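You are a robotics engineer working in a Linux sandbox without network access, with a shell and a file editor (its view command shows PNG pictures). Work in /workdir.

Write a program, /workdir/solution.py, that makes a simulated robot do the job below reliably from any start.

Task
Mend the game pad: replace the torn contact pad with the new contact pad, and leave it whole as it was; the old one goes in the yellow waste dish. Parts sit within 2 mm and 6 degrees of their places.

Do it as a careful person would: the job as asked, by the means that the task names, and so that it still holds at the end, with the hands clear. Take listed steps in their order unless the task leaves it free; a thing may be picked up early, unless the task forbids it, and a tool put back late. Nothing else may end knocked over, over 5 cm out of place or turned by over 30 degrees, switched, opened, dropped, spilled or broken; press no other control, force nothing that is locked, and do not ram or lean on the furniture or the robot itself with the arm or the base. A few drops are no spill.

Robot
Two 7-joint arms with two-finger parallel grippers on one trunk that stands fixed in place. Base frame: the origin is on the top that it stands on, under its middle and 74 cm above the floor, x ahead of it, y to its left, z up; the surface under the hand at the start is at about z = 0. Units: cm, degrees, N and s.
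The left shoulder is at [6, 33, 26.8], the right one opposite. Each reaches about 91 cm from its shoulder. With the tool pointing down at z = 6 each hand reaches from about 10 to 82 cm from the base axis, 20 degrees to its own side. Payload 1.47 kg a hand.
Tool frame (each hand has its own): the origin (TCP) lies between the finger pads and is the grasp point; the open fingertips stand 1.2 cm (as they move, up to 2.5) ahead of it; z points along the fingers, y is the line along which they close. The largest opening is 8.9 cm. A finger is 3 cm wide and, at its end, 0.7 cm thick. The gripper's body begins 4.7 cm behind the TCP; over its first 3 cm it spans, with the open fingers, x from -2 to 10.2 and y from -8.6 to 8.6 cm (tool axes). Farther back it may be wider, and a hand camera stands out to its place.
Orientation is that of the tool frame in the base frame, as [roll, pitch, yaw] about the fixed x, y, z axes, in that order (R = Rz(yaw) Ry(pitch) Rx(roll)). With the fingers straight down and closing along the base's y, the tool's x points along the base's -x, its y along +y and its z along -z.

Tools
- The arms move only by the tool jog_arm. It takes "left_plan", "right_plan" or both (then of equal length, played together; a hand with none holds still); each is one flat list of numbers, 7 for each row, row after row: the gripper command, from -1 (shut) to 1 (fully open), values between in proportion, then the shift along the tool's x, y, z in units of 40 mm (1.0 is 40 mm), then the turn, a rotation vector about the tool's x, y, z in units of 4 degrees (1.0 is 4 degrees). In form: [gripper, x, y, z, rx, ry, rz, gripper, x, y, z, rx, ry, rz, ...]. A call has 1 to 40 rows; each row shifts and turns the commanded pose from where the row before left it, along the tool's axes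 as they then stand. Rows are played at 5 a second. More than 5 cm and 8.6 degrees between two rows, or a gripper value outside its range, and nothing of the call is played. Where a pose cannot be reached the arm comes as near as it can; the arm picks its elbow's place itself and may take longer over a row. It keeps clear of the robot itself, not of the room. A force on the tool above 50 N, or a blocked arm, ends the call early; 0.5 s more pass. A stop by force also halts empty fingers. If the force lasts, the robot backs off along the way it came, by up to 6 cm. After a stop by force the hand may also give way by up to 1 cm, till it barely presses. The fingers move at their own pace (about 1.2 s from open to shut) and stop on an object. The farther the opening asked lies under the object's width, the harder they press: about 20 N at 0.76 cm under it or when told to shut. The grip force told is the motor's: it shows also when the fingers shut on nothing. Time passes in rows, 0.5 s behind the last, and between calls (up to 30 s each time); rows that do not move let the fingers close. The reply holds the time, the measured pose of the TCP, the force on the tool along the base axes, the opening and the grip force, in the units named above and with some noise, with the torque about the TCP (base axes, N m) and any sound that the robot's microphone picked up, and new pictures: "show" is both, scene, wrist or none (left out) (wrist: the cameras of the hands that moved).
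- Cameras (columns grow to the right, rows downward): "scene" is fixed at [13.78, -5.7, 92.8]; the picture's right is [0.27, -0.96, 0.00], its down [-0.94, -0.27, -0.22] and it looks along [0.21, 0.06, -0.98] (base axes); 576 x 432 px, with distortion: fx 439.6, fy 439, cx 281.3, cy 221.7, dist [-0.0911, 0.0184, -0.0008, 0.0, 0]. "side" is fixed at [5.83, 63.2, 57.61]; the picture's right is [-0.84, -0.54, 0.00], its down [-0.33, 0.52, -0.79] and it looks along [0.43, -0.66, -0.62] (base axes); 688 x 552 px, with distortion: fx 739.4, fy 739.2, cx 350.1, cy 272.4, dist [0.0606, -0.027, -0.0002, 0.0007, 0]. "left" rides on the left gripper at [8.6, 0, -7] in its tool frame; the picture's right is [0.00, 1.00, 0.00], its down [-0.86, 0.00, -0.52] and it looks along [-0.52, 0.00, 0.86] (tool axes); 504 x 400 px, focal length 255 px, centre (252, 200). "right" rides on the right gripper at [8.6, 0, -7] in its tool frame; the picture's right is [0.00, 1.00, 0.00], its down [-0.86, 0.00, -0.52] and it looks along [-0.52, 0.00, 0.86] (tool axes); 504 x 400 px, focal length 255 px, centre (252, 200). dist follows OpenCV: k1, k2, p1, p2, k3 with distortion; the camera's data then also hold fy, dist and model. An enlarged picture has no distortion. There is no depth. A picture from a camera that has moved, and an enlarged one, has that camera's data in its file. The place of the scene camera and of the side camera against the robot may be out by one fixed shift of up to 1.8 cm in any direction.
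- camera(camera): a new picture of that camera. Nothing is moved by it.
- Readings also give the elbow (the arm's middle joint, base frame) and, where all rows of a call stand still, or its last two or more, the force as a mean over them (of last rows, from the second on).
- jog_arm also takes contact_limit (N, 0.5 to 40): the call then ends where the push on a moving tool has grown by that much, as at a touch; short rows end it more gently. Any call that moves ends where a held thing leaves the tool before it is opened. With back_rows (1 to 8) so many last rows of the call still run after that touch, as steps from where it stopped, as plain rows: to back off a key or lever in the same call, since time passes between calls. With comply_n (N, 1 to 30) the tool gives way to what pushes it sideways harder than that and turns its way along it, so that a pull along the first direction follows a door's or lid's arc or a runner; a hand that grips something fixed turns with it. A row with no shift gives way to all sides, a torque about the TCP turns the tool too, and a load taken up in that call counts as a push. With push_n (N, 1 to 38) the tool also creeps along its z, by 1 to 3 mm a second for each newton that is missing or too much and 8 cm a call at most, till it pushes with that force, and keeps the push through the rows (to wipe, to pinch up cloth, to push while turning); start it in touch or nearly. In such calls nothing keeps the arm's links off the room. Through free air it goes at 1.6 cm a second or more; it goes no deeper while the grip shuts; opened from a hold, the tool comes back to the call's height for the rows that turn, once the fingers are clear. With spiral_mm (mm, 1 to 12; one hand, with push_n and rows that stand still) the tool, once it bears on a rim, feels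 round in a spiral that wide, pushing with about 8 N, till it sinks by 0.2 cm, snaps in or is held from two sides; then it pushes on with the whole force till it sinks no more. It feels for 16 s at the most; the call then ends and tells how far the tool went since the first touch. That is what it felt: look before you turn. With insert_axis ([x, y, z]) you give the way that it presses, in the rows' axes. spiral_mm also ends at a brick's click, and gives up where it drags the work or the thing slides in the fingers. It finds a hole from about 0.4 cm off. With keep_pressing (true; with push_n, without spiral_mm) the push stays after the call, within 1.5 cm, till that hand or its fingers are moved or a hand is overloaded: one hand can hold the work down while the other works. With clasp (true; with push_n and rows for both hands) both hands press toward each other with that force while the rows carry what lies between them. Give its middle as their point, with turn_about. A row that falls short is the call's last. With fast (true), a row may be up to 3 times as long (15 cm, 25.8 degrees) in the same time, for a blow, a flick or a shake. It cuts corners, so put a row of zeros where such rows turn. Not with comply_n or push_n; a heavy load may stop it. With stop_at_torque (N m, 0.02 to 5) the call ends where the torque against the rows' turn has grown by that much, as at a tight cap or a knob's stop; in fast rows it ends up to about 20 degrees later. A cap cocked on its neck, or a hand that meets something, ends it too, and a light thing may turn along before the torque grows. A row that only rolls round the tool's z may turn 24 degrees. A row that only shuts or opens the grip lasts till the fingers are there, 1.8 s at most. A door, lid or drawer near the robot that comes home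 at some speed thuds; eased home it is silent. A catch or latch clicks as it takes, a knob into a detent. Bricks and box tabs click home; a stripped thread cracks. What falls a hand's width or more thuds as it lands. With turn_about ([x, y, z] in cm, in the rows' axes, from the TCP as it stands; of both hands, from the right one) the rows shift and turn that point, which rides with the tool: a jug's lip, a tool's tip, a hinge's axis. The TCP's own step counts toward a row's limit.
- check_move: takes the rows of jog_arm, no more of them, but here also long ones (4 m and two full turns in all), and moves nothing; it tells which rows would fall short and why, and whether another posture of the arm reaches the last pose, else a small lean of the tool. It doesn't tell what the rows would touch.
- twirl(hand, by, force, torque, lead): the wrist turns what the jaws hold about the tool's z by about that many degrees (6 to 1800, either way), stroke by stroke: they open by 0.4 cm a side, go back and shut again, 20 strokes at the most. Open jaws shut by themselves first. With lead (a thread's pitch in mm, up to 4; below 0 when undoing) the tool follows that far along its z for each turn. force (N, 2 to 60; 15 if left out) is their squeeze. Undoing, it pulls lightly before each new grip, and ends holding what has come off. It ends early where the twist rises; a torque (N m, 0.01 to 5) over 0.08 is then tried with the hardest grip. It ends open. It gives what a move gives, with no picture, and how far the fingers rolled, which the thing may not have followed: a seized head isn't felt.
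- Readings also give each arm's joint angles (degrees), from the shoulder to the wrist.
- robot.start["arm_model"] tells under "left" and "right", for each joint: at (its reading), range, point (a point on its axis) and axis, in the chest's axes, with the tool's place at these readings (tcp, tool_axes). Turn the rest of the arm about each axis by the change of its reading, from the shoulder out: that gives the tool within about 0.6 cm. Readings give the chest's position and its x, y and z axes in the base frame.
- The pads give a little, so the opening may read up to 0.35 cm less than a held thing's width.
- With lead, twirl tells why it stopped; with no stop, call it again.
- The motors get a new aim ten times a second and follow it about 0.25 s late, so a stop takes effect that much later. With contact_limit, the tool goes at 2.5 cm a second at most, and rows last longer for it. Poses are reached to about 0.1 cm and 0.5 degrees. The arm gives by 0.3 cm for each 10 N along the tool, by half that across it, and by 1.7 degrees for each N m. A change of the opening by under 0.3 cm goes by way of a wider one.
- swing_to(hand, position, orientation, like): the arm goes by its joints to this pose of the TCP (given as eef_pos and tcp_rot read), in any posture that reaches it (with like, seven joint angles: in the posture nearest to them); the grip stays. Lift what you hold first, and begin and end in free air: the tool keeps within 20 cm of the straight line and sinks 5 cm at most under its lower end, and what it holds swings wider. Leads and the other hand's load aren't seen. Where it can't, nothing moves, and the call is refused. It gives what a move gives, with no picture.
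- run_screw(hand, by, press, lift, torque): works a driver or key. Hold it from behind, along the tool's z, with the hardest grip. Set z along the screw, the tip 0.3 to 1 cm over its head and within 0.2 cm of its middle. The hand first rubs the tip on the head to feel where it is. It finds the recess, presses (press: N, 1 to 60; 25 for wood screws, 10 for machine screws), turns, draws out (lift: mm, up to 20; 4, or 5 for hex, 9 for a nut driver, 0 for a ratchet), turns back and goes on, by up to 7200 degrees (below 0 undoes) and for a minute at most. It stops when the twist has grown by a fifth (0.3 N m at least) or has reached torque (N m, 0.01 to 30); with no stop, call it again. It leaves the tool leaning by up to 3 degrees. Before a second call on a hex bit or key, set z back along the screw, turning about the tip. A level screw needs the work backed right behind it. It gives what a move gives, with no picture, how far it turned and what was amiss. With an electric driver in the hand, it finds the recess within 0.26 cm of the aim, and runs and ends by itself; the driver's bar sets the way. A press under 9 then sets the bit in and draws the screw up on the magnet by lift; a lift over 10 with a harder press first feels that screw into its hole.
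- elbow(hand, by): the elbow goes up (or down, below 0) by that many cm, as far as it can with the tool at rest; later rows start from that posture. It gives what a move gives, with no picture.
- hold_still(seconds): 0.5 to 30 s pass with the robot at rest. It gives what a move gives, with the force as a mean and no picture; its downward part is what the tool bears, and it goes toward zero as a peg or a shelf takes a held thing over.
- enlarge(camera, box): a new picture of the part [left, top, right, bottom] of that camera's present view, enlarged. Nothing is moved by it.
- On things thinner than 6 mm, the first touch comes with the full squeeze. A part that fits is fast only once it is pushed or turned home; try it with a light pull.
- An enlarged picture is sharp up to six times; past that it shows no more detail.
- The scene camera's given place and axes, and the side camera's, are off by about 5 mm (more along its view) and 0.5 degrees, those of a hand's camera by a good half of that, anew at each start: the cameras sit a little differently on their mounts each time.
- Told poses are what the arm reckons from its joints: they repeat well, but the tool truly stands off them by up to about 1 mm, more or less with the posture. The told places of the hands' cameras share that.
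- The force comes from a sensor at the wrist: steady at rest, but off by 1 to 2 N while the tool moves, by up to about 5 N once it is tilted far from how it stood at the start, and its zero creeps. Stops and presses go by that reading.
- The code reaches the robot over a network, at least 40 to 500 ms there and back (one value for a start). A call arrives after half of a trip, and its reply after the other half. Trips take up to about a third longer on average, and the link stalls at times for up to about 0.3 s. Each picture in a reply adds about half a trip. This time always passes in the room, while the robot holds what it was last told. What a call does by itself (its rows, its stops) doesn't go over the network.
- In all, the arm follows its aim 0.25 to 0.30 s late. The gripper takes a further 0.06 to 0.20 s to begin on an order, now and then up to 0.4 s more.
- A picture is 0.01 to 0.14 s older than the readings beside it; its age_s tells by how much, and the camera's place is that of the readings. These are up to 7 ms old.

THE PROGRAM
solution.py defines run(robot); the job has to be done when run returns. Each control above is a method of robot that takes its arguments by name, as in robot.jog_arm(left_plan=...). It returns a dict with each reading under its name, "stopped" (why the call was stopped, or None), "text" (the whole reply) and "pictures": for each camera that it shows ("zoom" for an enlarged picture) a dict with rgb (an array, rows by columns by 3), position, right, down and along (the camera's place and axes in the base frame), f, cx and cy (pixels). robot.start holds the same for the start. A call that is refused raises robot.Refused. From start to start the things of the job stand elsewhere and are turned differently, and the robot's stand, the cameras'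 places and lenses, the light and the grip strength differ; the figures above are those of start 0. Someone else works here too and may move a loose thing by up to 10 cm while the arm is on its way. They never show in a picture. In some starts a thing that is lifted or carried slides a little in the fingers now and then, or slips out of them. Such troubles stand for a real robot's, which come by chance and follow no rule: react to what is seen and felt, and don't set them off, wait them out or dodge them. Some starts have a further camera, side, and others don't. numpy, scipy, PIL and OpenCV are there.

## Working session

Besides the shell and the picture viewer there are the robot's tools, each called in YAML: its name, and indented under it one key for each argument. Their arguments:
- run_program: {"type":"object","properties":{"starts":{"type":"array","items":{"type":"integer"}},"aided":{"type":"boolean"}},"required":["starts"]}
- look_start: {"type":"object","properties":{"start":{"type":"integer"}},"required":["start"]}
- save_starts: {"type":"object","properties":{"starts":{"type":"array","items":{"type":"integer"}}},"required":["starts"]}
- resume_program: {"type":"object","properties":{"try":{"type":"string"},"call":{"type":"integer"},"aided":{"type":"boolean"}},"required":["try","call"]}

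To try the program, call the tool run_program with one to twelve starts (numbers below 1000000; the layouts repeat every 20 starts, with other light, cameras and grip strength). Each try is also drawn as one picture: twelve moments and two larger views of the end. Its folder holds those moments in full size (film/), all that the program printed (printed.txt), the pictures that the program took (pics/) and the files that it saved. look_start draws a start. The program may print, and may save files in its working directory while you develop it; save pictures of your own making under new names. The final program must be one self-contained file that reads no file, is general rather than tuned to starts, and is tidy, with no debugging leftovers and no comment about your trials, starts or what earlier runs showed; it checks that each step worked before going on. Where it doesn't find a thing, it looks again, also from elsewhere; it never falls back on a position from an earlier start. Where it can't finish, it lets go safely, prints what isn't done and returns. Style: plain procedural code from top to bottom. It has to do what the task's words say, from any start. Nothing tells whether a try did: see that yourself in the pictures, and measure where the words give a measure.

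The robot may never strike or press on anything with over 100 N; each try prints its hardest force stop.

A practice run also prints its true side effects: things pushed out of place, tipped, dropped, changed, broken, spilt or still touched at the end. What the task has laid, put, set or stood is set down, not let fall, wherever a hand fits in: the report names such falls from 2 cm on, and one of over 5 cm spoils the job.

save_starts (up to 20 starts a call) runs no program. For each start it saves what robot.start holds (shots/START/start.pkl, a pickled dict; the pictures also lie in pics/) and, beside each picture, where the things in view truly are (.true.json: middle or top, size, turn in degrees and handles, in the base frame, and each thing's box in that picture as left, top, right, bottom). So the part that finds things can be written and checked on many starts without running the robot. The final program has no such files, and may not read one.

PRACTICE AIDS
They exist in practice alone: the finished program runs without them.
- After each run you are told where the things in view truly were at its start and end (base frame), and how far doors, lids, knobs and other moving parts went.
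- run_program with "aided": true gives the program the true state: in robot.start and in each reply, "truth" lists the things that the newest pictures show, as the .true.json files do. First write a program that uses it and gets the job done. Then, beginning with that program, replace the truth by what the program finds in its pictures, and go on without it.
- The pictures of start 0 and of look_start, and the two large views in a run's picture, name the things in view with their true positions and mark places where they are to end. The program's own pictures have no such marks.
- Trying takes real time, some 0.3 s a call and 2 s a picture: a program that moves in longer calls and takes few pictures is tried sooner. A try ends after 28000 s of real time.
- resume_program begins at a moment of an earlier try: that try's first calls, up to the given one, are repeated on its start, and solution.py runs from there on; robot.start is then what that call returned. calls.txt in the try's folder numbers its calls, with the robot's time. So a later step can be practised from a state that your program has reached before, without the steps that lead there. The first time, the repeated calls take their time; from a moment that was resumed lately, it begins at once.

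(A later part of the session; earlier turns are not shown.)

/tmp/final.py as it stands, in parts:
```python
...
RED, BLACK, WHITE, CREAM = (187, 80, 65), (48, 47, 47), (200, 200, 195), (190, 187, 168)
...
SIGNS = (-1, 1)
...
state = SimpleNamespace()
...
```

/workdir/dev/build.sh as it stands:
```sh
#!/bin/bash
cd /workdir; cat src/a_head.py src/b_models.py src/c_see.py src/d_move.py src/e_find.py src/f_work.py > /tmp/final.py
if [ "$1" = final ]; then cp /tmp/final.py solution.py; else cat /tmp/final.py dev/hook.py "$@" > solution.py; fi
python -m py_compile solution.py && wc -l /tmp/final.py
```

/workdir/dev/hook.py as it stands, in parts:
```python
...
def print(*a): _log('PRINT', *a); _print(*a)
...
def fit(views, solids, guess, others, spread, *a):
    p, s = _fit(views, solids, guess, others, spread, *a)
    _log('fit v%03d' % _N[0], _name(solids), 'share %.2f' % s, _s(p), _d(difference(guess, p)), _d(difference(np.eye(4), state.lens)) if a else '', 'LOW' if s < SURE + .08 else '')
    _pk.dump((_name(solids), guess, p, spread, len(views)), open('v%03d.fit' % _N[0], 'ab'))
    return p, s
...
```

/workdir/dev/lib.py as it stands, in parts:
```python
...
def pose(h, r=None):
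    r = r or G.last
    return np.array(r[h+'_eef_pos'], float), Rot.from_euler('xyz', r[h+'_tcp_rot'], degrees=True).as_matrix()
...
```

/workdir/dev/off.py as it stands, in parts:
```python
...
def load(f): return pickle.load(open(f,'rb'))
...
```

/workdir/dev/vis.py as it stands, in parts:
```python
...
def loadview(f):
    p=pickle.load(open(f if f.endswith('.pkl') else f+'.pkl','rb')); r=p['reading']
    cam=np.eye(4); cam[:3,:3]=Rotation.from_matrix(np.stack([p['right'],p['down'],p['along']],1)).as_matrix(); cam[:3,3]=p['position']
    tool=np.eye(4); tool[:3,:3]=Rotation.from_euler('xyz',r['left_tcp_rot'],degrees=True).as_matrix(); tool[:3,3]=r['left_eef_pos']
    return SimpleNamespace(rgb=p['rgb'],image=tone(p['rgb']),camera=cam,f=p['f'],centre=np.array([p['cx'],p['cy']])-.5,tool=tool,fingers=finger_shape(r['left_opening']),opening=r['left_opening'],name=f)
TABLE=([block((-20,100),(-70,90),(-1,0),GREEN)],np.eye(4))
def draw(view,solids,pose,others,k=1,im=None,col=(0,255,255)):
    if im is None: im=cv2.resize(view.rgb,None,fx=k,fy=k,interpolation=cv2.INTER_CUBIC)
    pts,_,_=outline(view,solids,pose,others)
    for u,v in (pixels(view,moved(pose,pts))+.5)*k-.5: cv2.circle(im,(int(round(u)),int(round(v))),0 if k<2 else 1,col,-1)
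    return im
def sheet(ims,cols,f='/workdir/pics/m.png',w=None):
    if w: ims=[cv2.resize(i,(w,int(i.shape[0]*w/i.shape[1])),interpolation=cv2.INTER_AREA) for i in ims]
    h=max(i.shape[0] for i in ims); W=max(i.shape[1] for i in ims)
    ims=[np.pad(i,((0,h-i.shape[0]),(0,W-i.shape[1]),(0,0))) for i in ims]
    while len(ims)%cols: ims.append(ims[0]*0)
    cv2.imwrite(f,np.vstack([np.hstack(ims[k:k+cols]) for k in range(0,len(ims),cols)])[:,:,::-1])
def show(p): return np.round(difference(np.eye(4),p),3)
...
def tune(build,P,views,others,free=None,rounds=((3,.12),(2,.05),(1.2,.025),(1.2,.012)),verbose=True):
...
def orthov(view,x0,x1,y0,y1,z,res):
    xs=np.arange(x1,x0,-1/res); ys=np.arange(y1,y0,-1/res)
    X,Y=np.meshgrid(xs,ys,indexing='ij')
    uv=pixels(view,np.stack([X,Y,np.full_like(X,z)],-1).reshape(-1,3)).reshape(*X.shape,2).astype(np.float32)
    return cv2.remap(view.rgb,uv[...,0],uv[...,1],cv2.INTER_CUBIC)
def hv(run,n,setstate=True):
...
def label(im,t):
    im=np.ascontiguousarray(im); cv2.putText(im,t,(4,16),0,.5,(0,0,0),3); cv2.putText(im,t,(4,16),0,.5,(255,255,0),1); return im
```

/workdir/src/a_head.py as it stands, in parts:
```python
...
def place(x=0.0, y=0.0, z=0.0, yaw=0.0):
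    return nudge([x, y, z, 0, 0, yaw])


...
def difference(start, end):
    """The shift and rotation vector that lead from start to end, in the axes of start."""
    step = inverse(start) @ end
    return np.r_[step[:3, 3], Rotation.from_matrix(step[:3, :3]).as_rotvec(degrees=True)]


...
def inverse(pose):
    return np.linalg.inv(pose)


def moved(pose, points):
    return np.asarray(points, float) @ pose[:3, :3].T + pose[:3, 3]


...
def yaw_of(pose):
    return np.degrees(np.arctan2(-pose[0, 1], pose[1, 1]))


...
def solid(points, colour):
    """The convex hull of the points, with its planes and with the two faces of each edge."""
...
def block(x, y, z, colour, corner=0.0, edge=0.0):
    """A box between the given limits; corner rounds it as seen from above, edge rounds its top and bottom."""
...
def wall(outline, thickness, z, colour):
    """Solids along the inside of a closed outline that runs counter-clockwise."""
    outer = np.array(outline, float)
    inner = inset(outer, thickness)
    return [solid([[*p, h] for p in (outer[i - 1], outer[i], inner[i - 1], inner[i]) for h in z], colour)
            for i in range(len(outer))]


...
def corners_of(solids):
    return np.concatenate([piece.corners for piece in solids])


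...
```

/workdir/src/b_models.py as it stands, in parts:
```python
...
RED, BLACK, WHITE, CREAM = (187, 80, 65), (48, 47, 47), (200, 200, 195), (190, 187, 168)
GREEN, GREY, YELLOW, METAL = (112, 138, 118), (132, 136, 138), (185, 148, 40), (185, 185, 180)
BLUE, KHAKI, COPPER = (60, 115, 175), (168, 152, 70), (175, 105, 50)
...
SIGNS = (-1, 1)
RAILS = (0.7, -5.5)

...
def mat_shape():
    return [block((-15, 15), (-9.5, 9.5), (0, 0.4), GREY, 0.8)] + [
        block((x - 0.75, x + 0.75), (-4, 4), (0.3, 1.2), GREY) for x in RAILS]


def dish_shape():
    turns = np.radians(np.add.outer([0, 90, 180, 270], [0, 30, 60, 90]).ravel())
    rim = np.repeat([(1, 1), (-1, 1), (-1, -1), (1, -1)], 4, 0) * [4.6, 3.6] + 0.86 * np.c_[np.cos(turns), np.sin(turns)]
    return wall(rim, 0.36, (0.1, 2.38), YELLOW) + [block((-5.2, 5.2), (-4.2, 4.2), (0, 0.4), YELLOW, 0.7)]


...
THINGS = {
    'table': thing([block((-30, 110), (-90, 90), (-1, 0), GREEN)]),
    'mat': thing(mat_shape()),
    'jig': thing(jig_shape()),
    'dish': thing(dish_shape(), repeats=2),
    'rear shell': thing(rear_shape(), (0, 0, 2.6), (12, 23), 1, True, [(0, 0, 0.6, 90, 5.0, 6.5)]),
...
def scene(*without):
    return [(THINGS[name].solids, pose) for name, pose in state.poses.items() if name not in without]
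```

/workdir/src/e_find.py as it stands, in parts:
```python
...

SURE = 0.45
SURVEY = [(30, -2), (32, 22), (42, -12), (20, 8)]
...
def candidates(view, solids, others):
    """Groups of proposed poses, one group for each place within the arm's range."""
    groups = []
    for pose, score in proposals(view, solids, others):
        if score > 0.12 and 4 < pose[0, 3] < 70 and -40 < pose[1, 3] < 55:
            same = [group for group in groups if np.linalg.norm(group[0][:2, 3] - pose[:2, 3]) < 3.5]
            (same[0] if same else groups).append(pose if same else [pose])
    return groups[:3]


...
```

View /workdir/pics/m.png

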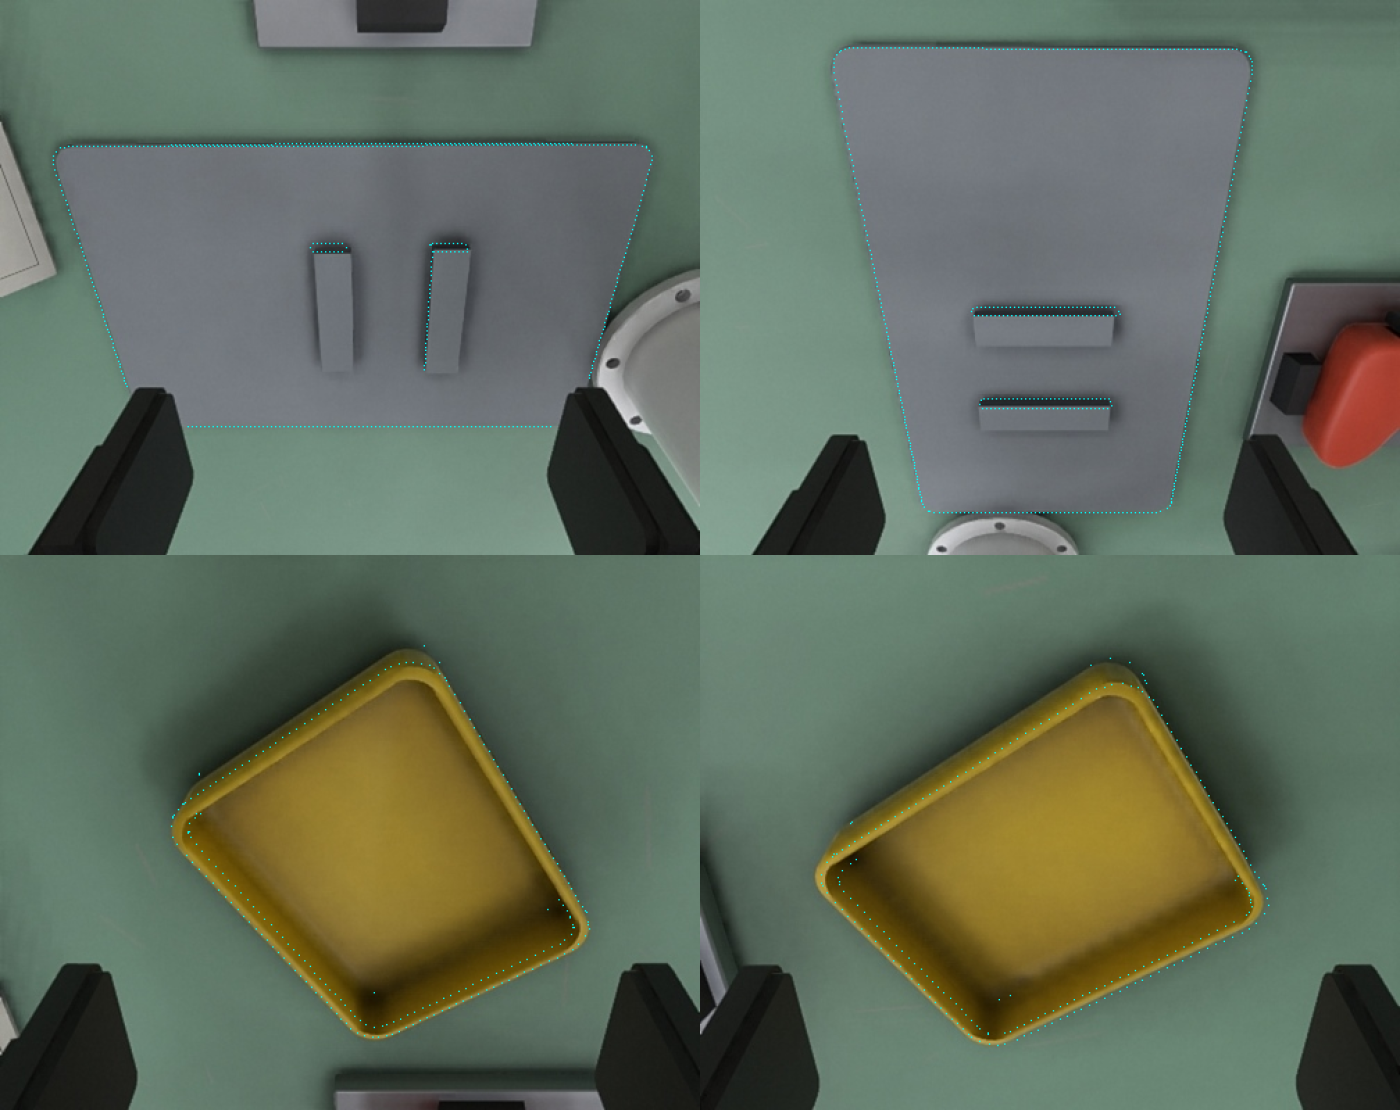

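```bash
cd /workdir && cat > /tmp/t.py <<'E'
exec(open('/workdir/dev/vis.py').read())
ims=[]
for n in (12,13,5):
    v=hv('018*',n); im=orthov(v,27.2-8,27.2+4,29.5-6,29.5+6,1.2,40).astype(float); im=np.clip((im-im.mean())*4+128,0,255).astype(np.uint8)
    for k in range(13): im[k*40%480,:10]=255; im[:10,k*40%480]=255
    ims.append(im)
    g=im.mean(2); p=np.gradient(g[:,150:330].mean(1)); q=np.gradient(g[100:130].mean(0))
    from scipy.signal import find_peaks
    print([(round(4-i/40,2),round(p[i],1)) for i in find_peaks(abs(p),height=1.5)[0]],[(round(6-i/40,2),round(q[i],1)) for i in find_peaks(abs(q),height=1.5)[0]])
sheet(ims,3)
E
python /tmp/t.py
```

```text
[(np.float64(2.72), np.float64(-4.7)), (np.float64(2.45), np.float64(-11.3)), (np.float64(2.12), np.float64(43.0)), (np.float64(2.0), np.float64(-2.6)), (np.float64(0.27), np.float64(4.2)), (np.float64(0.17), np.float64(-40.0)), (np.float64(-0.03), np.float64(4.9)), (np.float64(-0.35), np.float64(4.3)), (np.float64(-0.45), np.float64(5.0)), (np.float64(-0.5), np.float64(4.9)), (np.float64(-0.6), np.float64(3.8)), (np.float64(-0.67), np.float64(4.2)), (np.float64(-0.75), np.float64(4.2)), (np.float64(-1.0), np.float64(1.9)), (np.float64(-1.08), np.float64(2.0)), (np.float64(-3.7), np.float64(-9.4)), (np.float64(-4.22), np.float64(52.0)), (np.float64(-4.35), np.float64(-5.5)), (np.float64(-6.05), np.float64(2.9)), (np.float64(-6.18), np.float64(-33.8)), (np.float64(-6.35), np.float64(1.7)), (np.float64(-6.62), np.float64(4.9)), (np.float64(-6.72), np.float64(4.9)), (np.float64(-6.93), np.float64(2.7))] [(np.float64(4.55), np.float64(-2.5)), (np.float64(4.45), np.float64(-2.4)), (np.float64(3.98), np.float64(-3.6)), (np.float64(3.8), np.float64(7.2)), (np.float64(-3.43), np.float64(-2.0)), (np.float64(-3.6), np.float64(-1.6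)), (np.float64(-3.82), np.float64(-2.5)), (np.float64(-3.93), np.float64(4.6)), (np.float64(-3.97), np.float64(7.8)), (np.float64(-4.07), np.float64(-66.7)), (np.float64(-4.75), np.float64(9.6)), (np.float64(-4.85), np.float64(7.3)), (np.float64(-4.9), np.float64(6.0)), (np.float64(-5.0), np.float64(5.8)), (np.float64(-5.05), np.float64(5.5)), (np.float64(-5.15), np.float64(4.1)), (np.float64(-5.22), np.float64(4.1)), (np.float64(-5.32), np.float64(5.6)), (np.float64(-5.5), np.float64(2.7)), (np.float64(-5.65), np.float64(3.6)), (np.float64(-5.8), np.float64(2.4))]
[(np.float64(3.78), np.float64(-3.2)), (np.float64(3.5), np.float64(-2.6)), (np.float64(3.3), np.float64(-5.8)), (np.float64(3.22), np.float64(-5.8)), (np.float64(3.12), np.float64(-6.4)), (np.float64(3.05), np.float64(-8.5)), (np.float64(2.95), np.float64(-23.1)), (np.float64(2.22), np.float64(63.1)), (np.float64(2.12), np.float64(-8.3)), (np.float64(2.05), np.float64(-2.1)), (np.float64(0.3), np.float64(-14.5)), (np.float64(0.15), np.float64(2.7)), (np.float64(0.02), np.float64(2.5)), (np.float64(-0.22), np.float64(2.0)), (np.float64(-0.55), np.float64(1.7)), (np.float64(-2.65), np.float64(-2.1)), (np.float64(-2.75), np.float64(-4.4)), (np.float64(-2.85), np.float64(-5.5)), (np.float64(-2.97), np.float64(-5.1)), (np.float64(-3.1), np.float64(-9.5)), (np.float64(-3.15), np.float64(-9.5)), (np.float64(-3.28), np.float64(-5.0)), (np.float64(-4.1), np.float64(51.3)), (np.float64(-4.22), np.float64(-7.3)), (np.float64(-4.32), np.float64(-3.6)), (np.float64(-5.88), np.float64(2.1)), (np.float64(-6.02), np.float64(-13.8)), (np.float64(-6.28), np.float64(2.8)), (np.float64(-6.55), np.float64(3.3)), (np.float64(-6.68), np.float64(4.0)), (np.float64(-6.75), np.float64(2.3))] [(np.float64(5.78), np.float64(-1.7)), (np.float64(5.62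), np.float64(2.1)), (np.float64(4.92), np.float64(-1.9)), (np.float64(4.88), np.float64(-2.1)), (np.float64(4.8), np.float64(-1.5)), (np.float64(4.42), np.float64(-4.5)), (np.float64(4.28), np.float64(-2.7)), (np.float64(4.2), np.float64(-2.8)), (np.float64(4.08), np.float64(-3.3)), (np.float64(3.92), np.float64(23.1)), (np.float64(3.8), np.float64(-2.3)), (np.float64(0.47), np.float64(-1.9)), (np.float64(-1.03), np.float64(-1.7)), (np.float64(-3.88), np.float64(3.9)), (np.float64(-3.97), np.float64(-42.8)), (np.float64(-4.15), np.float64(3.3)), (np.float64(-4.5), np.float64(7.2)), (np.float64(-4.57), np.float64(6.6)), (np.float64(-4.65), np.float64(6.2)), (np.float64(-4.88), np.float64(3.2)), (np.float64(-5.03), np.float64(2.4)), (np.float64(-5.1), np.float64(2.0)), (np.float64(-5.25), np.float64(1.8)), (np.float64(-5.62), np.float64(1.6))]
[(np.float64(2.72), np.float64(-4.7)), (np.float64(2.68), np.float64(-4.7)), (np.float64(2.45), np.float64(-12.2)), (np.float64(2.12), np.float64(41.2)), (np.float64(1.98), np.float64(-2.4)), (np.float64(0.3), np.float64(3.7)), (np.float64(0.17), np.float64(-37.1)), (np.float64(-0.03), np.float64(2.2)), (np.float64(-0.17), np.float64(2.6)), (np.float64(-0.28), np.float64(4.0)), (np.float64(-0.35), np.float64(5.5)), (np.float64(-0.42), np.float64(6.4)), (np.float64(-0.5), np.float64(4.9)), (np.float64(-0.6), np.float64(4.1)), (np.float64(-0.67), np.float64(4.5)), (np.float64(-0.75), np.float64(3.6)), (np.float64(-0.83), np.float64(2.2)), (np.float64(-0.9), np.float64(1.7)), (np.float64(-0.95), np.float64(1.8)), (np.float64(-1.03), np.float64(1.6)), (np.float64(-3.75), np.float64(-9.3)), (np.float64(-4.22), np.float64(51.4)), (np.float64(-4.35), np.float64(-6.1)), (np.float64(-6.05), np.float64(1.5)), (np.float64(-6.18), np.float64(-32.1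)), (np.float64(-6.4), np.float64(2.4)), (np.float64(-6.68), np.float64(5.6))] [(np.float64(4.42), np.float64(-1.8)), (np.float64(4.32), np.float64(-3.5)), (np.float64(4.25), np.float64(-3.1)), (np.float64(4.0), np.float64(-1.7)), (np.float64(3.78), np.float64(5.7)), (np.float64(3.72), np.float64(6.1)), (np.float64(3.1), np.float64(1.6)), (np.float64(-3.95), np.float64(3.5)), (np.float64(-4.1), np.float64(-67.3)), (np.float64(-4.82), np.float64(3.9)), (np.float64(-4.9), np.float64(7.5)), (np.float64(-4.95), np.float64(7.8)), (np.float64(-5.03), np.float64(5.7)), (np.float64(-5.12), np.float64(8.5)), (np.float64(-5.28), np.float64(3.7)), (np.float64(-5.35), np.float64(3.1)), (np.float64(-5.45), np.float64(2.7)), (np.float64(-5.52), np.float64(2.6)), (np.float64(-5.6), np.float64(3.5))]
```

View /workdir/pics/m.png

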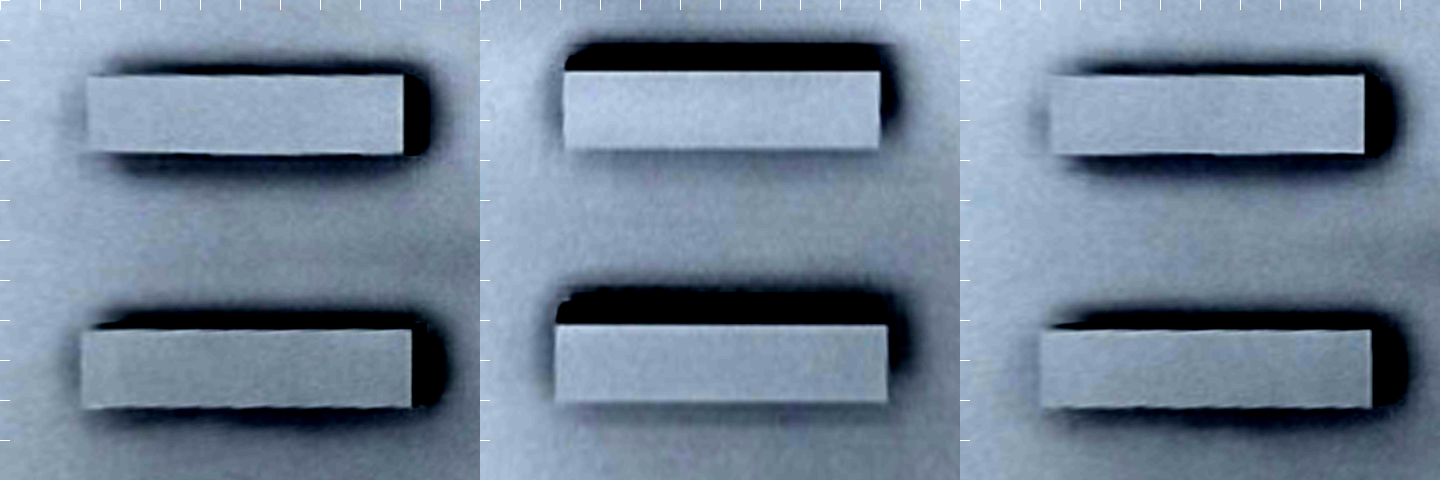

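```bash
cd /workdir && python - <<'E'
import re
def sub(f,a,b,n=1):
    s=open(f).read(); assert s.count(a)>=1,(f,a); open(f,'w').write(s.replace(a,b) if n==0 else s.replace(a,b,n))
sub('src/b_models.py','RAILS = (0.7, -5.5)','RAILS = (1.2, -5.15)')
sub('src/b_models.py','(132, 136, 138)','(130, 132, 141)')
sub('src/b_models.py','''    return [block((-15, 15), (-9.5, 9.5), (0, 0.4), GREY, 0.8)] + [
        block((x - 0.75, x + 0.75), (-4, 4), (0.3, 1.2), GREY) for x in RAILS]''','''    return [block((-14.93, 14.93), (-9.43, 9.43), (0, 0.4), GREY, 0.9)] + [
        block((x - 1, x + 1), (-y, y), (0.3, 1.2), GREY) for x, y in zip(RAILS, (4, 4.2))]''')
sub('src/b_models.py','''    rim = np.repeat([(1, 1), (-1, 1), (-1, -1), (1, -1)], 4, 0) * [4.6, 3.6] + 0.86 * np.c_[np.cos(turns), np.sin(turns)]
    return wall(rim, 0.36, (0.1, 2.38), YELLOW) + [block((-5.2, 5.2), (-4.2, 4.2), (0, 0.4), YELLOW, 0.7)]''','''    corners = np.repeat([(4.48, 3.48), (-4.48, 3.48), (-4.48, -3.48), (4.48, -3.48)], 4, 0)
    rim = corners + np.c_[np.cos(turns), np.sin(turns)]
    return wall(rim, 0.4, (0.35, 2.3), YELLOW) + [block((-5.2, 5.2), (-4.2, 4.2), (0, 0.4), YELLOW, 0.7)]''')
sub('src/e_find.py','SURE = 0.45','SURE = 0.35')
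sub('src/e_find.py','''    groups = []
    for pose''','''    groups, size = [], np.linalg.norm(corners_of(solids), axis=1).max()
    for pose''')
sub('src/e_find.py',"np.linalg.norm(group[0][:2, 3] - pose[:2, 3]) < 3.5]","np.linalg.norm(group[0][:2, 3] - pose[:2, 3]) < 2 + 0.6 * size]")
E
cat > dev/sub.py <<'E'
def sub(f,a,b,n=1):
    f='/workdir/src/'+[x for x in __import__('os').listdir('/workdir/src') if x[0]==f][0] if len(f)==1 else f
    s=open(f).read(); assert s.count(a)>=1,(f,a); open(f,'w').write(s.replace(a,b) if n==0 else s.replace(a,b,n))
E
cat > /tmp/t.py <<'E'
exec(open('/workdir/dev/vis.py').read())
vs=[hv('018*',n) for n in (5,6,1)]
for y in (0,180): p,s=fit(vs,THINGS['mat'].solids,place(27.5,29,0,y),scene('mat'),(.6,.6,0,0,0,7)); print(show(p),s)
vs=[hv('018*',n) for n in (14,15,1)]
for y in (-56,34): p,s=fit(vs,THINGS['dish'].solids,place(29.5,-15,0,y),scene('dish'),(.6,.6,0,0,0,7)); print(show(p),s)
E
python /tmp/t.py; dev/build.sh
```

```text
[27.548 29.251  0.     0.     0.    -0.123] 0.17149958574979288
[ 27.069  29.255   0.      0.      0.    179.855] 0.16362126245847175
[ 29.38  -15.468   0.      0.      0.    -56.45 ] 0.39593908629441626
[ 29.674 -14.084   0.      0.      0.     33.662] 0.1958128078817734
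1053 /tmp/final.py
```

```bash
cd /workdir && cat > /tmp/t.py <<'E'
exec(open('/workdir/dev/vis.py').read())
vs=[hv('018*',n) for n in (1,5,6)]
for V in (vs,vs[1:],vs[:1]):
  for y in (0,180): p,s=fit(V,THINGS['mat'].solids,place(27.5,29,0,y),scene('mat'),(.6,.6,0,0,0,7)); print(show(p),s)
vs=[hv('018*',n) for n in (1,14,15)]
for V in (vs,vs[1:],vs[:1]):
  for y in (-56,34): p,s=fit(V,THINGS['dish'].solids,place(29.5,-15,0,y),scene('dish'),(.6,.6,0,0,0,7)); print(show(p),s)
E
python /tmp/t.py
```

```text
[27.219 29.307  0.     0.     0.     0.382] 0.2760103181427343
[ 27.165  29.283   0.      0.      0.    179.85 ] 0.2696245733788396
[27.178 29.406  0.     0.     0.    -0.031] 0.29605263157894735
[ 27.169  29.405   0.      0.      0.    179.94 ] 0.27137546468401486
[27.531 29.292  0.     0.     0.     0.248] 0.6914893617021277
[  27.544   29.312    0.      -0.      -0.    -179.906] 0.6458333333333334
[ 29.265 -15.123   0.      0.      0.    -56.468] 0.4252163164400494
[ 30.43  -15.272   0.      0.      0.     33.698] 0.25461254612546125
[ 29.3   -15.109   0.      0.      0.    -56.391] 0.4992679355783309
[ 29.483 -13.845   0.      0.      0.     33.599] 0.20977011494252873
[ 29.058 -14.94    0.      0.      0.    -56.239] 0.6782608695652174
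[ 30.421 -15.246   0.      0.      0.     33.982] 0.4117647058823529
```

```bash
cd /workdir && cat > /tmp/t.py <<'E'
exec(open('/workdir/dev/vis.py').read())
vs=[hv('018*',n) for n in range(1,24)]
m=inverse(vs[5].tool)@vs[5].camera
for v in vs: print(v.name,np.round(difference(m,inverse(v.tool)@v.camera),2),v.p.get('age_s'),v.p['reading']['time_s'],v.p['reading']['left_tcp_rot'], round(v.f,1))
v=vs[0]; hv('018*',23)
th=[(THINGS['mat'].solids,place(27.2,29.5)),(THINGS['dish'].solids,place(29.2,-15,0,-56)),(THINGS['jig'].solids,place(27,6))]
im=None
for s,p in th: im=draw(v,s,p,[TABLE],3,im)
sheet([im],1)
E
python /tmp/t.py
```

```text
018*/1 [-0.12  0.08  0.01  0.22  0.18 -0.14] 0.044 6.5 [179.8, -30.8, -90.2] 255.3
018*/2 [-0.04  0.05  0.    0.11  0.12 -0.09] 0.039 10.7 [-179.8, -0.2, -90.0] 389.8
018*/3 [-0.08  0.    0.01 -0.04  0.16 -0.2 ] 0.031 14.7 [179.9, -0.1, -0.1] 427.3
018*/4 [-0.08  0.04  0.01  0.11  0.14 -0.23] 0.034 21.2 [-179.9, 0.0, 179.8] 431.8
018*/5 [-0.06 -0.03 -0.04 -0.07  0.09  0.03] 0.021 26.3 [179.8, -0.1, -89.9] 359.4
018*/6 [ 0. -0.  0. -0.  0.  0.] 0.036 30.3 [179.9, 0.2, 0.2] 341.5
018*/7 [-0.08  0.03 -0.04  0.17  0.26 -0.13] 0.031 35.1 [-179.8, 0.2, -90.0] 369.7
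018*/8 [-0.01  0.02 -0.03  0.04  0.03  0.05] 0.023 39.2 [179.9, 0.3, 0.0] 299.2
018*/9 [-0.1   0.04  0.01  0.02  0.28 -0.15] 0.021 43.5 [-179.8, -0.1, -90.3] 362.1
018*/10 [-0.02  0.01 -0.02 -0.    0.02 -0.02] 0.017 47.6 [179.9, 0.1, 0.0] 358.4
018*/11 [-0.09  0.08 -0.    0.09  0.23 -0.14] 0.044 52.8 [-179.7, -30.7, -90.2] 255.3
018*/12 [-0.09  0.04 -0.03  0.23  0.16 -0.04] 0.02 56.1 [180.0, 0.1, -90.1] 357.4
018*/13 [-0.01  0.05 -0.03  0.03  0.03 -0.01] 0.025 60.3 [179.7, 0.2, 0.3] 341.5
018*/14 [-0.13  0.04  0.02  0.15  0.11 -0.12] 0.018 66.5 [180.0, 0.4, -90.1] 462.8
018*/15 [-0.06  0.07 -0.04  0.07  0.19 -0.14] 0.027 70.5 [179.9, 0.2, 0.3] 481.9
018*/16 [-0.08 -0.01 -0.05  0.09  0.19 -0.16] 0.023 76.7 [-179.7, -0.3, -89.7] 508.1
018*/17 [-0.05 -0.01 -0.03 -0.02  0.18 -0.23] 0.045 80.9 [-180.0, 0.0, -0.3] 472.8
018*/18 [-0.1   0.06  0.01  0.02  0.22 -0.15] 0.045 86.8 [-179.7, -31.0, -90.2] 255.3
018*/19 [-0.02 -0.   -0.04  0.11  0.13 -0.02] 0.027 90.7 [-179.9, 0.0, -89.9] 481.7
018*/20 [-0.02 -0.01 -0.01  0.    0.05 -0.04] 0.012 94.8 [179.9, 0.2, 0.3] 462.1
018*/21 [-0.1   0.02 -0.   -0.03  0.28 -0.18] 0.025 101.0 [-179.7, -31.1, -90.2] 255.3
018*/22 [-0.01  0.05  0.02  0.17  0.1  -0.02] 0.03 105.7 [179.9, 0.2, -90.0] 464.2
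018*/23 [-0.01 -0.   -0.04 -0.03  0.06 -0.12] 0.042 109.7 [179.9, 0.2, -0.1] 480.1
```

View /workdir/pics/m.png

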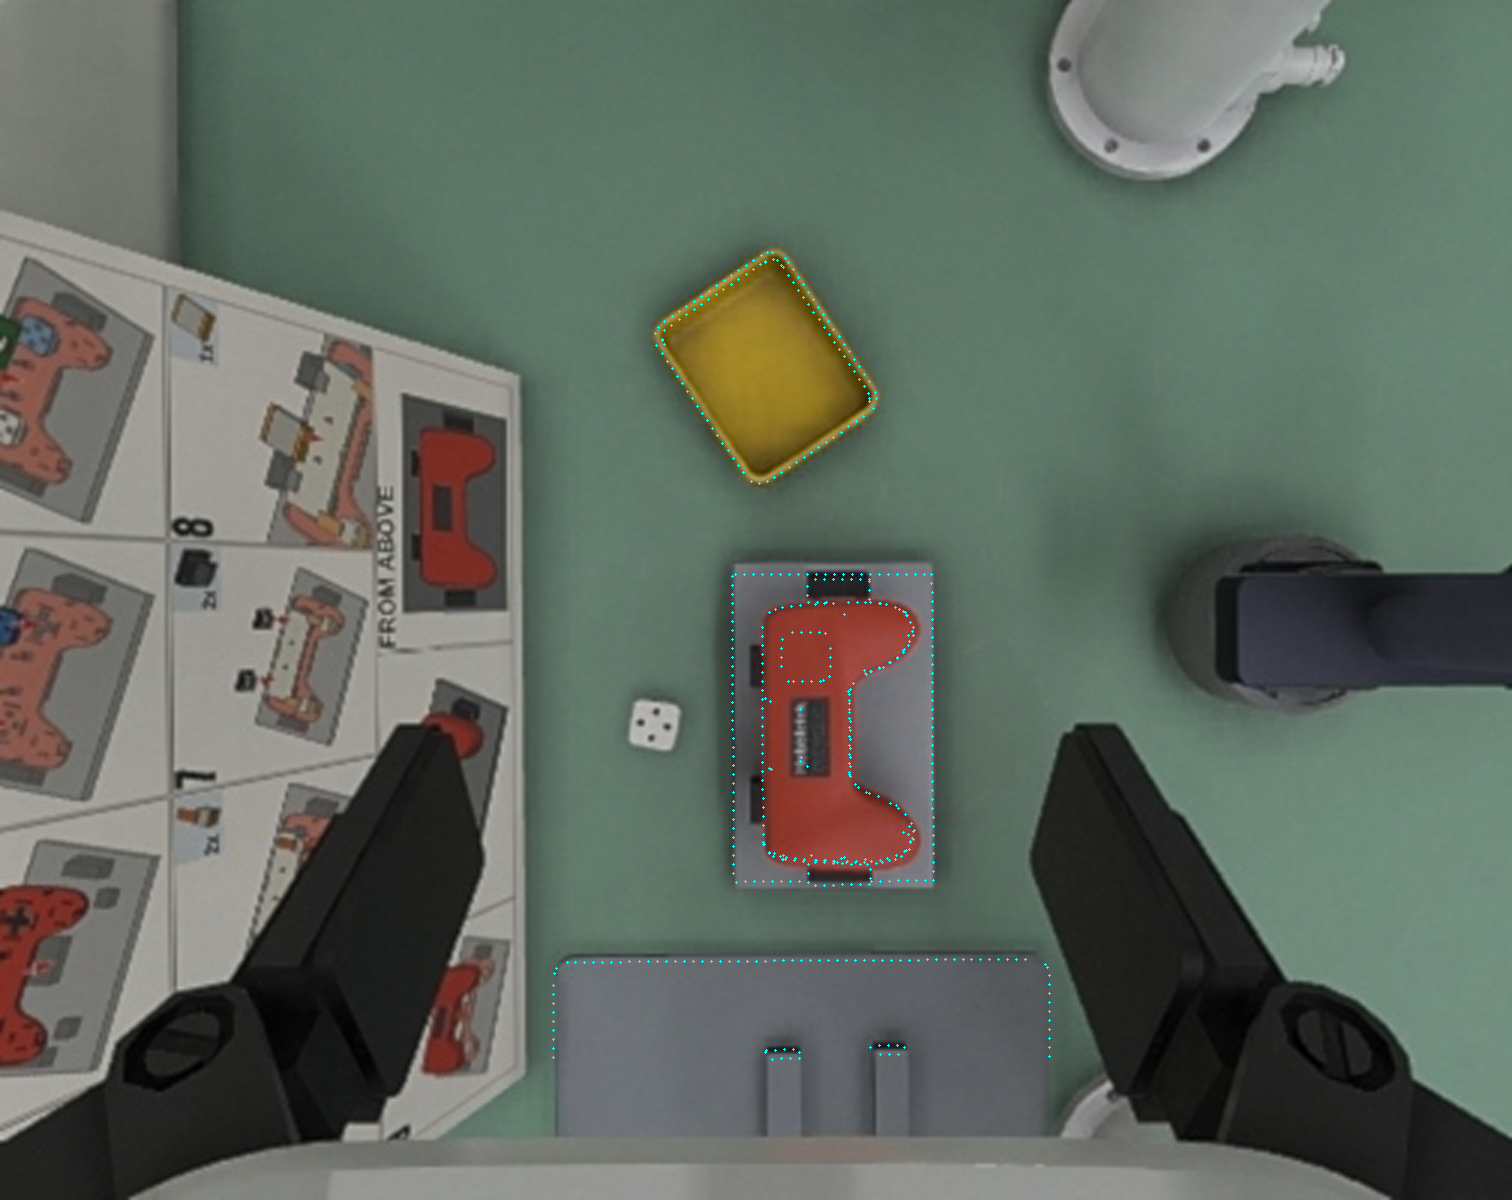

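```bash
cd /workdir && grep -n "def shot\|def snap\|def save\|pickle" -A6 dev/lib.py | head -50; head -c 1500 runs/018_start10/calls.txt; cat > /tmp/t.py <<'E'
exec(open('/workdir/dev/vis.py').read())
cal=pickle.load(open('/tmp/cal.pkl','rb')); print(type(cal))
import os
print(sorted(os.listdir('runs/013_start0'))[:30])
E
python /tmp/t.py
```

```text
1:import numpy as np, cv2, pickle
2-from scipy.spatial.transform import Rotation as Rot
3-
4-class S: pass
5-G = S()
6-def init(robot):
7-    G.robot = robot; G.last = robot.start; G.n = 0
--
52:    pickle.dump(d,open(name+'.pkl','wb'))
53:def shot(cam,name):
54-    r=G.robot.camera(camera=cam); keep(name,r['pictures'][cam]); G.truth=r.get('truth'); return r['pictures'][cam]
55-def zoom(cam,box,name):
56-    r=G.robot.enlarge(camera=cam,box=[int(b) for b in box]); keep(name,r['pictures']['zoom']); G.truth=r.get('truth'); return r['pictures']['zoom']
57-def proj(pic,P):
58-    d=np.atleast_2d(P)-pic['position']
59-    x=d@pic['right']/(d@pic['along']); y=d@pic['down']/(d@pic['along'])
1 1.8 s swing_to
2 4.2 s swing_to
3 4.5 s check_move
4 6.5 s jog_arm
5 6.7 s camera
6 8.3 s check_move
7 10.7 s jog_arm
8 10.9 s enlarge
9 11.3 s check_move
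10 14.7 s jog_arm
11 15.0 s enlarge
12 15.4 s check_move
13 21.2 s jog_arm
14 21.5 s enlarge
15 22.9 s check_move
16 26.3 s jog_arm
17 26.5 s enlarge
18 26.9 s check_move
19 30.3 s jog_arm
20 30.6 s enlarge
21 31.7 s check_move
22 35.1 s jog_arm
23 35.4 s enlarge
24 35.7 s check_move
25 39.2 s jog_arm
26 39.5 s enlarge
27 40.1 s check_move
28 43.5 s jog_arm
29 43.8 s enlarge
30 44.2 s check_move
31 47.6 s jog_arm
32 47.9 s enlarge
33 48.6 s check_move
34 52.8 s jog_arm
35 53.0 s camera
36 53.9 s check_move
37 56.1 s jog_arm
38 56.4 s enlarge
39 56.8 s check_move
40 60.3 s jog_arm
41 60.6 s enlarge
42 62.5 s check_move
43 66.5 s jog_arm
44 66.7 s enlarge
45 67.1 s check_move
46 70.5 s jog_arm
47 70.8 s enlarge
48 73.2 s check_move
49 76.7 s jog_arm
50 77.0 s enlarge
51 77.5 s check_move
52 80.9 s jog_arm
53 81.2 s enlarge
54 82.6 s check_move
55 86.8 s jog_arm
56 87.0 s camera
57 87.9 s check_move
58 90.7 s jog_arm
59 91.0 s enlarge
60 91.4 s check_move
61 94.8 s jog_arm
62 95.1 s enlarge
63 96.8 s check_move
64 101.0 s jog_arm
65 101.3 s camera
66 102.2 s check_move
67 105.7 s jog_arm
68 105.9 s enlarge
69 106.3 s check_move
70 109.7 s jog_arm
71 110.0 s enlarge
72 112.6 s jog_arm
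73 114.0 s jog_arm
<class 'dict'>
['board_a28.pkl', 'board_a28.png', 'board_g29.pkl', 'board_g29.png', 'board_h30.pkl', 'board_h30.png', 'board_lost31.pkl', 'board_lost31.png', 'cal0.pkl', 'cal0.png', 'cal180.pkl', 'cal180.png', 'cal90.pkl', 'cal90.png', 'calls.txt', 'cell_a4.pkl', 'cell_a4.png', 'cell_e7.pkl', 'cell_e7.png', 'cell_g5.pkl', 'cell_g5.png', 'cell_h6.pkl', 'cell_h6.png', 'film', 'film.png', 'frame_a24.pkl', 'frame_a24.png', 'frame_e27.pkl', 'frame_e27.png', 'frame_g25.pkl']
```

```bash
cd /workdir && cat > /tmp/t.py <<'E'
exec(open('/workdir/dev/vis.py').read())
cal=pickle.load(open('/tmp/cal.pkl','rb'))
ims=[]
for s in range(12):
    O,J,L=cal[s]; state.lens=L
    v=loadview('runs/013_start%d/cal180'%s); x,y=J[:2,3]
    im=orthov(v,x-9,x+6,y-11,y+11,.8,17)
    for a in (-9.15,9.15): im[::6,int((11-a)*17)]=(0,255,255)
    for a in (-7.65,4.25): im[int((6-a)*17),::6]=(0,255,255)
    ims.append(label(im,str(s)))
sheet(ims,4)
E
python /tmp/t.py
```

```text
(no output)
```

View /workdir/pics/m.png

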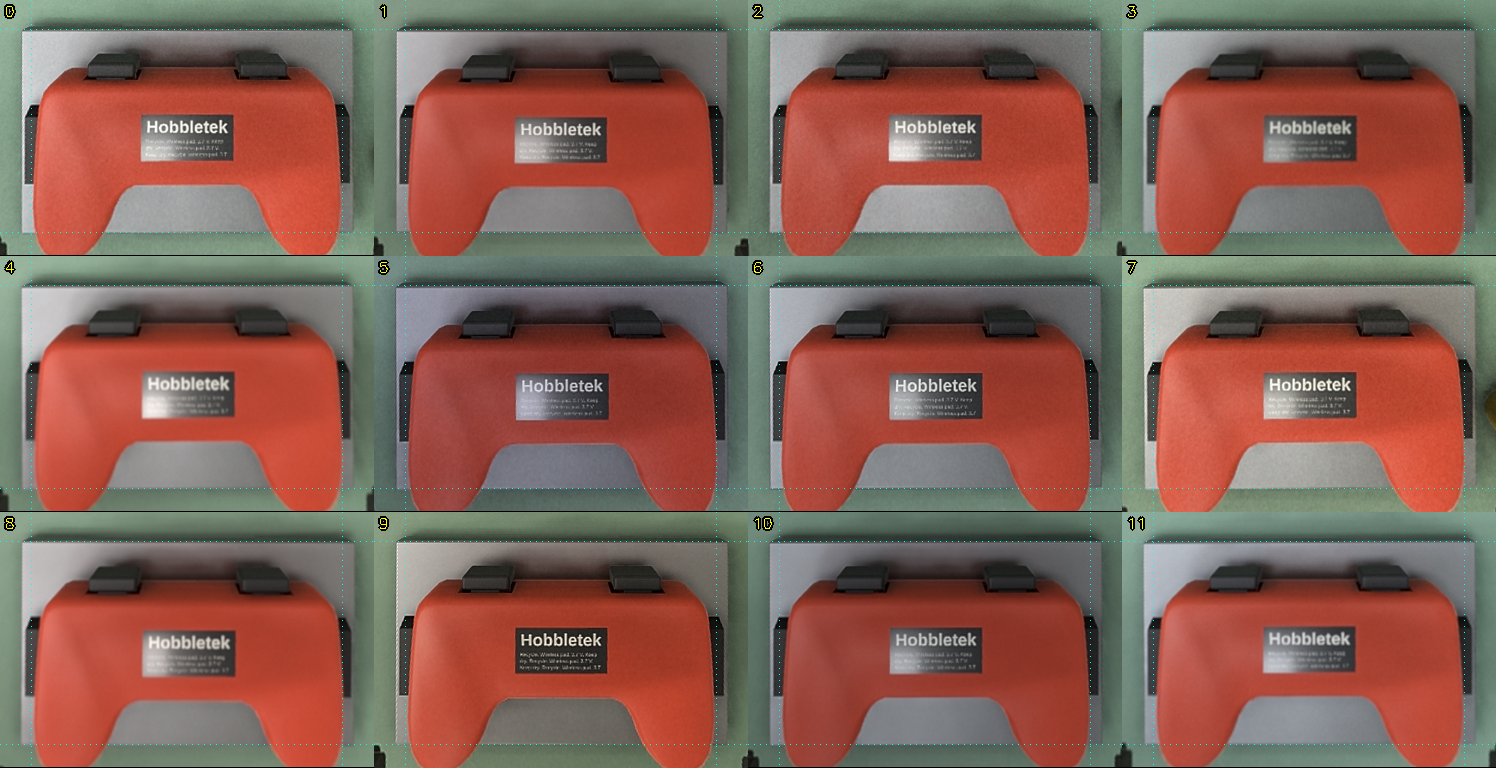

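```bash
cd /workdir && cat > /tmp/t.py <<'E'
exec(open('/workdir/dev/vis.py').read())
cal=pickle.load(open('/tmp/cal.pkl','rb'))
rest=[s for s in THINGS['jig'].solids if not (tuple(s.colour) in (GREY,BLACK))]+[solid(moved(THINGS[n].seat,p.corners),p.colour) for n in ('rear shell','left key','right key') for p in THINGS[n].solids]
def closed(P): return rest+[block((P['x0'],P['x1']),(-P['y'],P['y']),(0,P['h']),GREY)]+[block((P['b0'],P['b1']),(7.5*s,P['by']*s),(P['h'],P['bh']),BLACK) for s in SIGNS]
P=dict(x0=-7.65,x1=4.25,y=9.7,h=.8,b0=-3.7,b1=-.1,by=8.8,bh=2.3)
V={s:[loadview('runs/013_start%d/cal%d'%(s,a)) for a in (0,90,180)] for s in range(12)}
for it in range(2):
    C=closed(P); out={}
    for s in range(12):
        O,J,L=cal[s]; state.lens=L
        J,sh=fit(V[s],C,J,[TABLE],(.2,.2,0,0,0,1),(.2,.2,.3,.3,.3,.3)); out[s]=(O,J,state.lens)
        print(s,round(sh,2),np.round(J[:2,3]-O[:2],2),round(yaw_of(J),2),np.round(show(state.lens),2))
    cal=out; print(np.mean([show(c[2]) for c in cal.values()],0).round(2),np.std([show(c[2]) for c in cal.values()],0).round(2))
    if it==0:
        vs=[]
        for s in (0,3,5,9):
            for v in V[s]:
                w=SimpleNamespace(**vars(v)); w.camera=inverse(cal[s][1])@v.camera@cal[s][2]; w.tool=inverse(cal[s][1])@v.tool; vs.append(w)
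        state.lens=np.eye(4)
        P=tune(lambda P:(closed(P),np.eye(4)),P,vs,[TABLE],rounds=((1.5,.04),(1.2,.02)))
pickle.dump(cal,open('/tmp/cal2.pkl','wb'))
sheet([draw(v,closed(P),np.eye(4),[TABLE]) for v in vs[:3] if not setattr(state,'lens',np.eye(4))],3,w=640)
E
time python /tmp/t.py
```

```text
0 0.56 [-0.03  0.01] 0.01 [ 0.08  0.13  0.23 -0.    0.17  0.07]
1 0.56 [-0.   -0.02] -0.18 [ 0.21 -0.09 -0.47 -0.18  0.08 -0.05]
2 0.55 [ 0.04 -0.  ] -0.0 [ 0.13  0.16  0.41 -0.02  0.1  -0.01]
3 0.5 [-0.01  0.07] 0.04 [-0.18  0.16  0.52  0.13 -0.22 -0.15]
4 0.53 [-0.01 -0.02] 0.2 [-0.12  0.25 -0.04  0.16  0.03  0.02]
5 0.56 [ 0.05 -0.01] 0.24 [-0.1  -0.38 -0.03  0.11  0.01  0.01]
6 0.56 [-0.08  0.05] 0.22 [-0.08 -0.28  0.34 -0.14 -0.07 -0.07]
7 0.54 [-0.05  0.09] 0.43 [ 0.01 -0.03  0.21 -0.16 -0.16 -0.13]
8 0.55 [-0.12  0.01] -0.24 [-0.2  -0.38  0.    0.09  0.2   0.15]
9 0.58 [ 0.01 -0.01] -0.19 [ 0.09 -0.06 -0.27 -0.13 -0.01 -0.06]
10 0.54 [-0.03 -0.01] 0.03 [ 0.06  0.14 -0.38 -0.08 -0.11 -0.15]
11 0.55 [0.   0.07] 0.28 [ 0.    0.3  -0.11 -0.41 -0.11 -0.09]
[-0.01 -0.01  0.04 -0.05 -0.01 -0.04] [0.12 0.23 0.3  0.16 0.13 0.09]
1.5 0.366 {'x0': -7.65, 'x1': 4.29, 'y': 9.74, 'h': 0.72, 'b0': -3.74, 'b1': -0.1, 'by': 8.8, 'bh': 2.3}
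1.2 0.361 {'x0': -7.65, 'x1': 4.27, 'y': 9.74, 'h': 0.74, 'b0': -3.74, 'b1': -0.1, 'by': 8.8, 'bh': 2.3}
0 0.53 [-0.    0.02] -0.03 [0.02 0.17 0.24 0.08 0.28 0.16]
1 0.58 [-0.01 -0.01] -0.13 [ 0.22 -0.1  -0.48 -0.16  0.04 -0.08]
2 0.5 [ 0.05 -0.  ] -0.02 [0.12 0.18 0.4  0.06 0.12 0.  ]
3 0.5 [-0.03  0.05] -0.01 [-0.16  0.2   0.5   0.25 -0.24 -0.18]
4 0.51 [ 0.01 -0.01] 0.14 [-0.15  0.28  0.01  0.28  0.04  0.04]
5 0.55 [ 0.05 -0.01] 0.23 [-0.1  -0.35 -0.04  0.23  0.01  0.  ]
6 0.49 [-0.05  0.07] 0.27 [-0.13 -0.24  0.38  0.   -0.04 -0.02]
7 0.54 [-0.03  0.1 ] 0.38 [-0.03 -0.01  0.22 -0.13 -0.11 -0.08]
8 0.5 [-0.12  0.01] -0.28 [-0.19 -0.32  0.01  0.31  0.15  0.12]
9 0.55 [ 0.02 -0.01] -0.18 [ 0.05 -0.06 -0.26 -0.13  0.04 -0.01]
10 0.51 [-0.04 -0.  ] 0.05 [ 0.04  0.15 -0.39  0.02 -0.08 -0.12]
11 0.55 [-0.02  0.08] 0.21 [ 0.05  0.3  -0.09 -0.42 -0.21 -0.19]
[-0.02  0.02  0.04  0.03 -0.   -0.03] [0.12 0.22 0.3  0.21 0.14 0.1 ]
real	0m11.932s
user	0m16.531s
sys	0m0.651s
```

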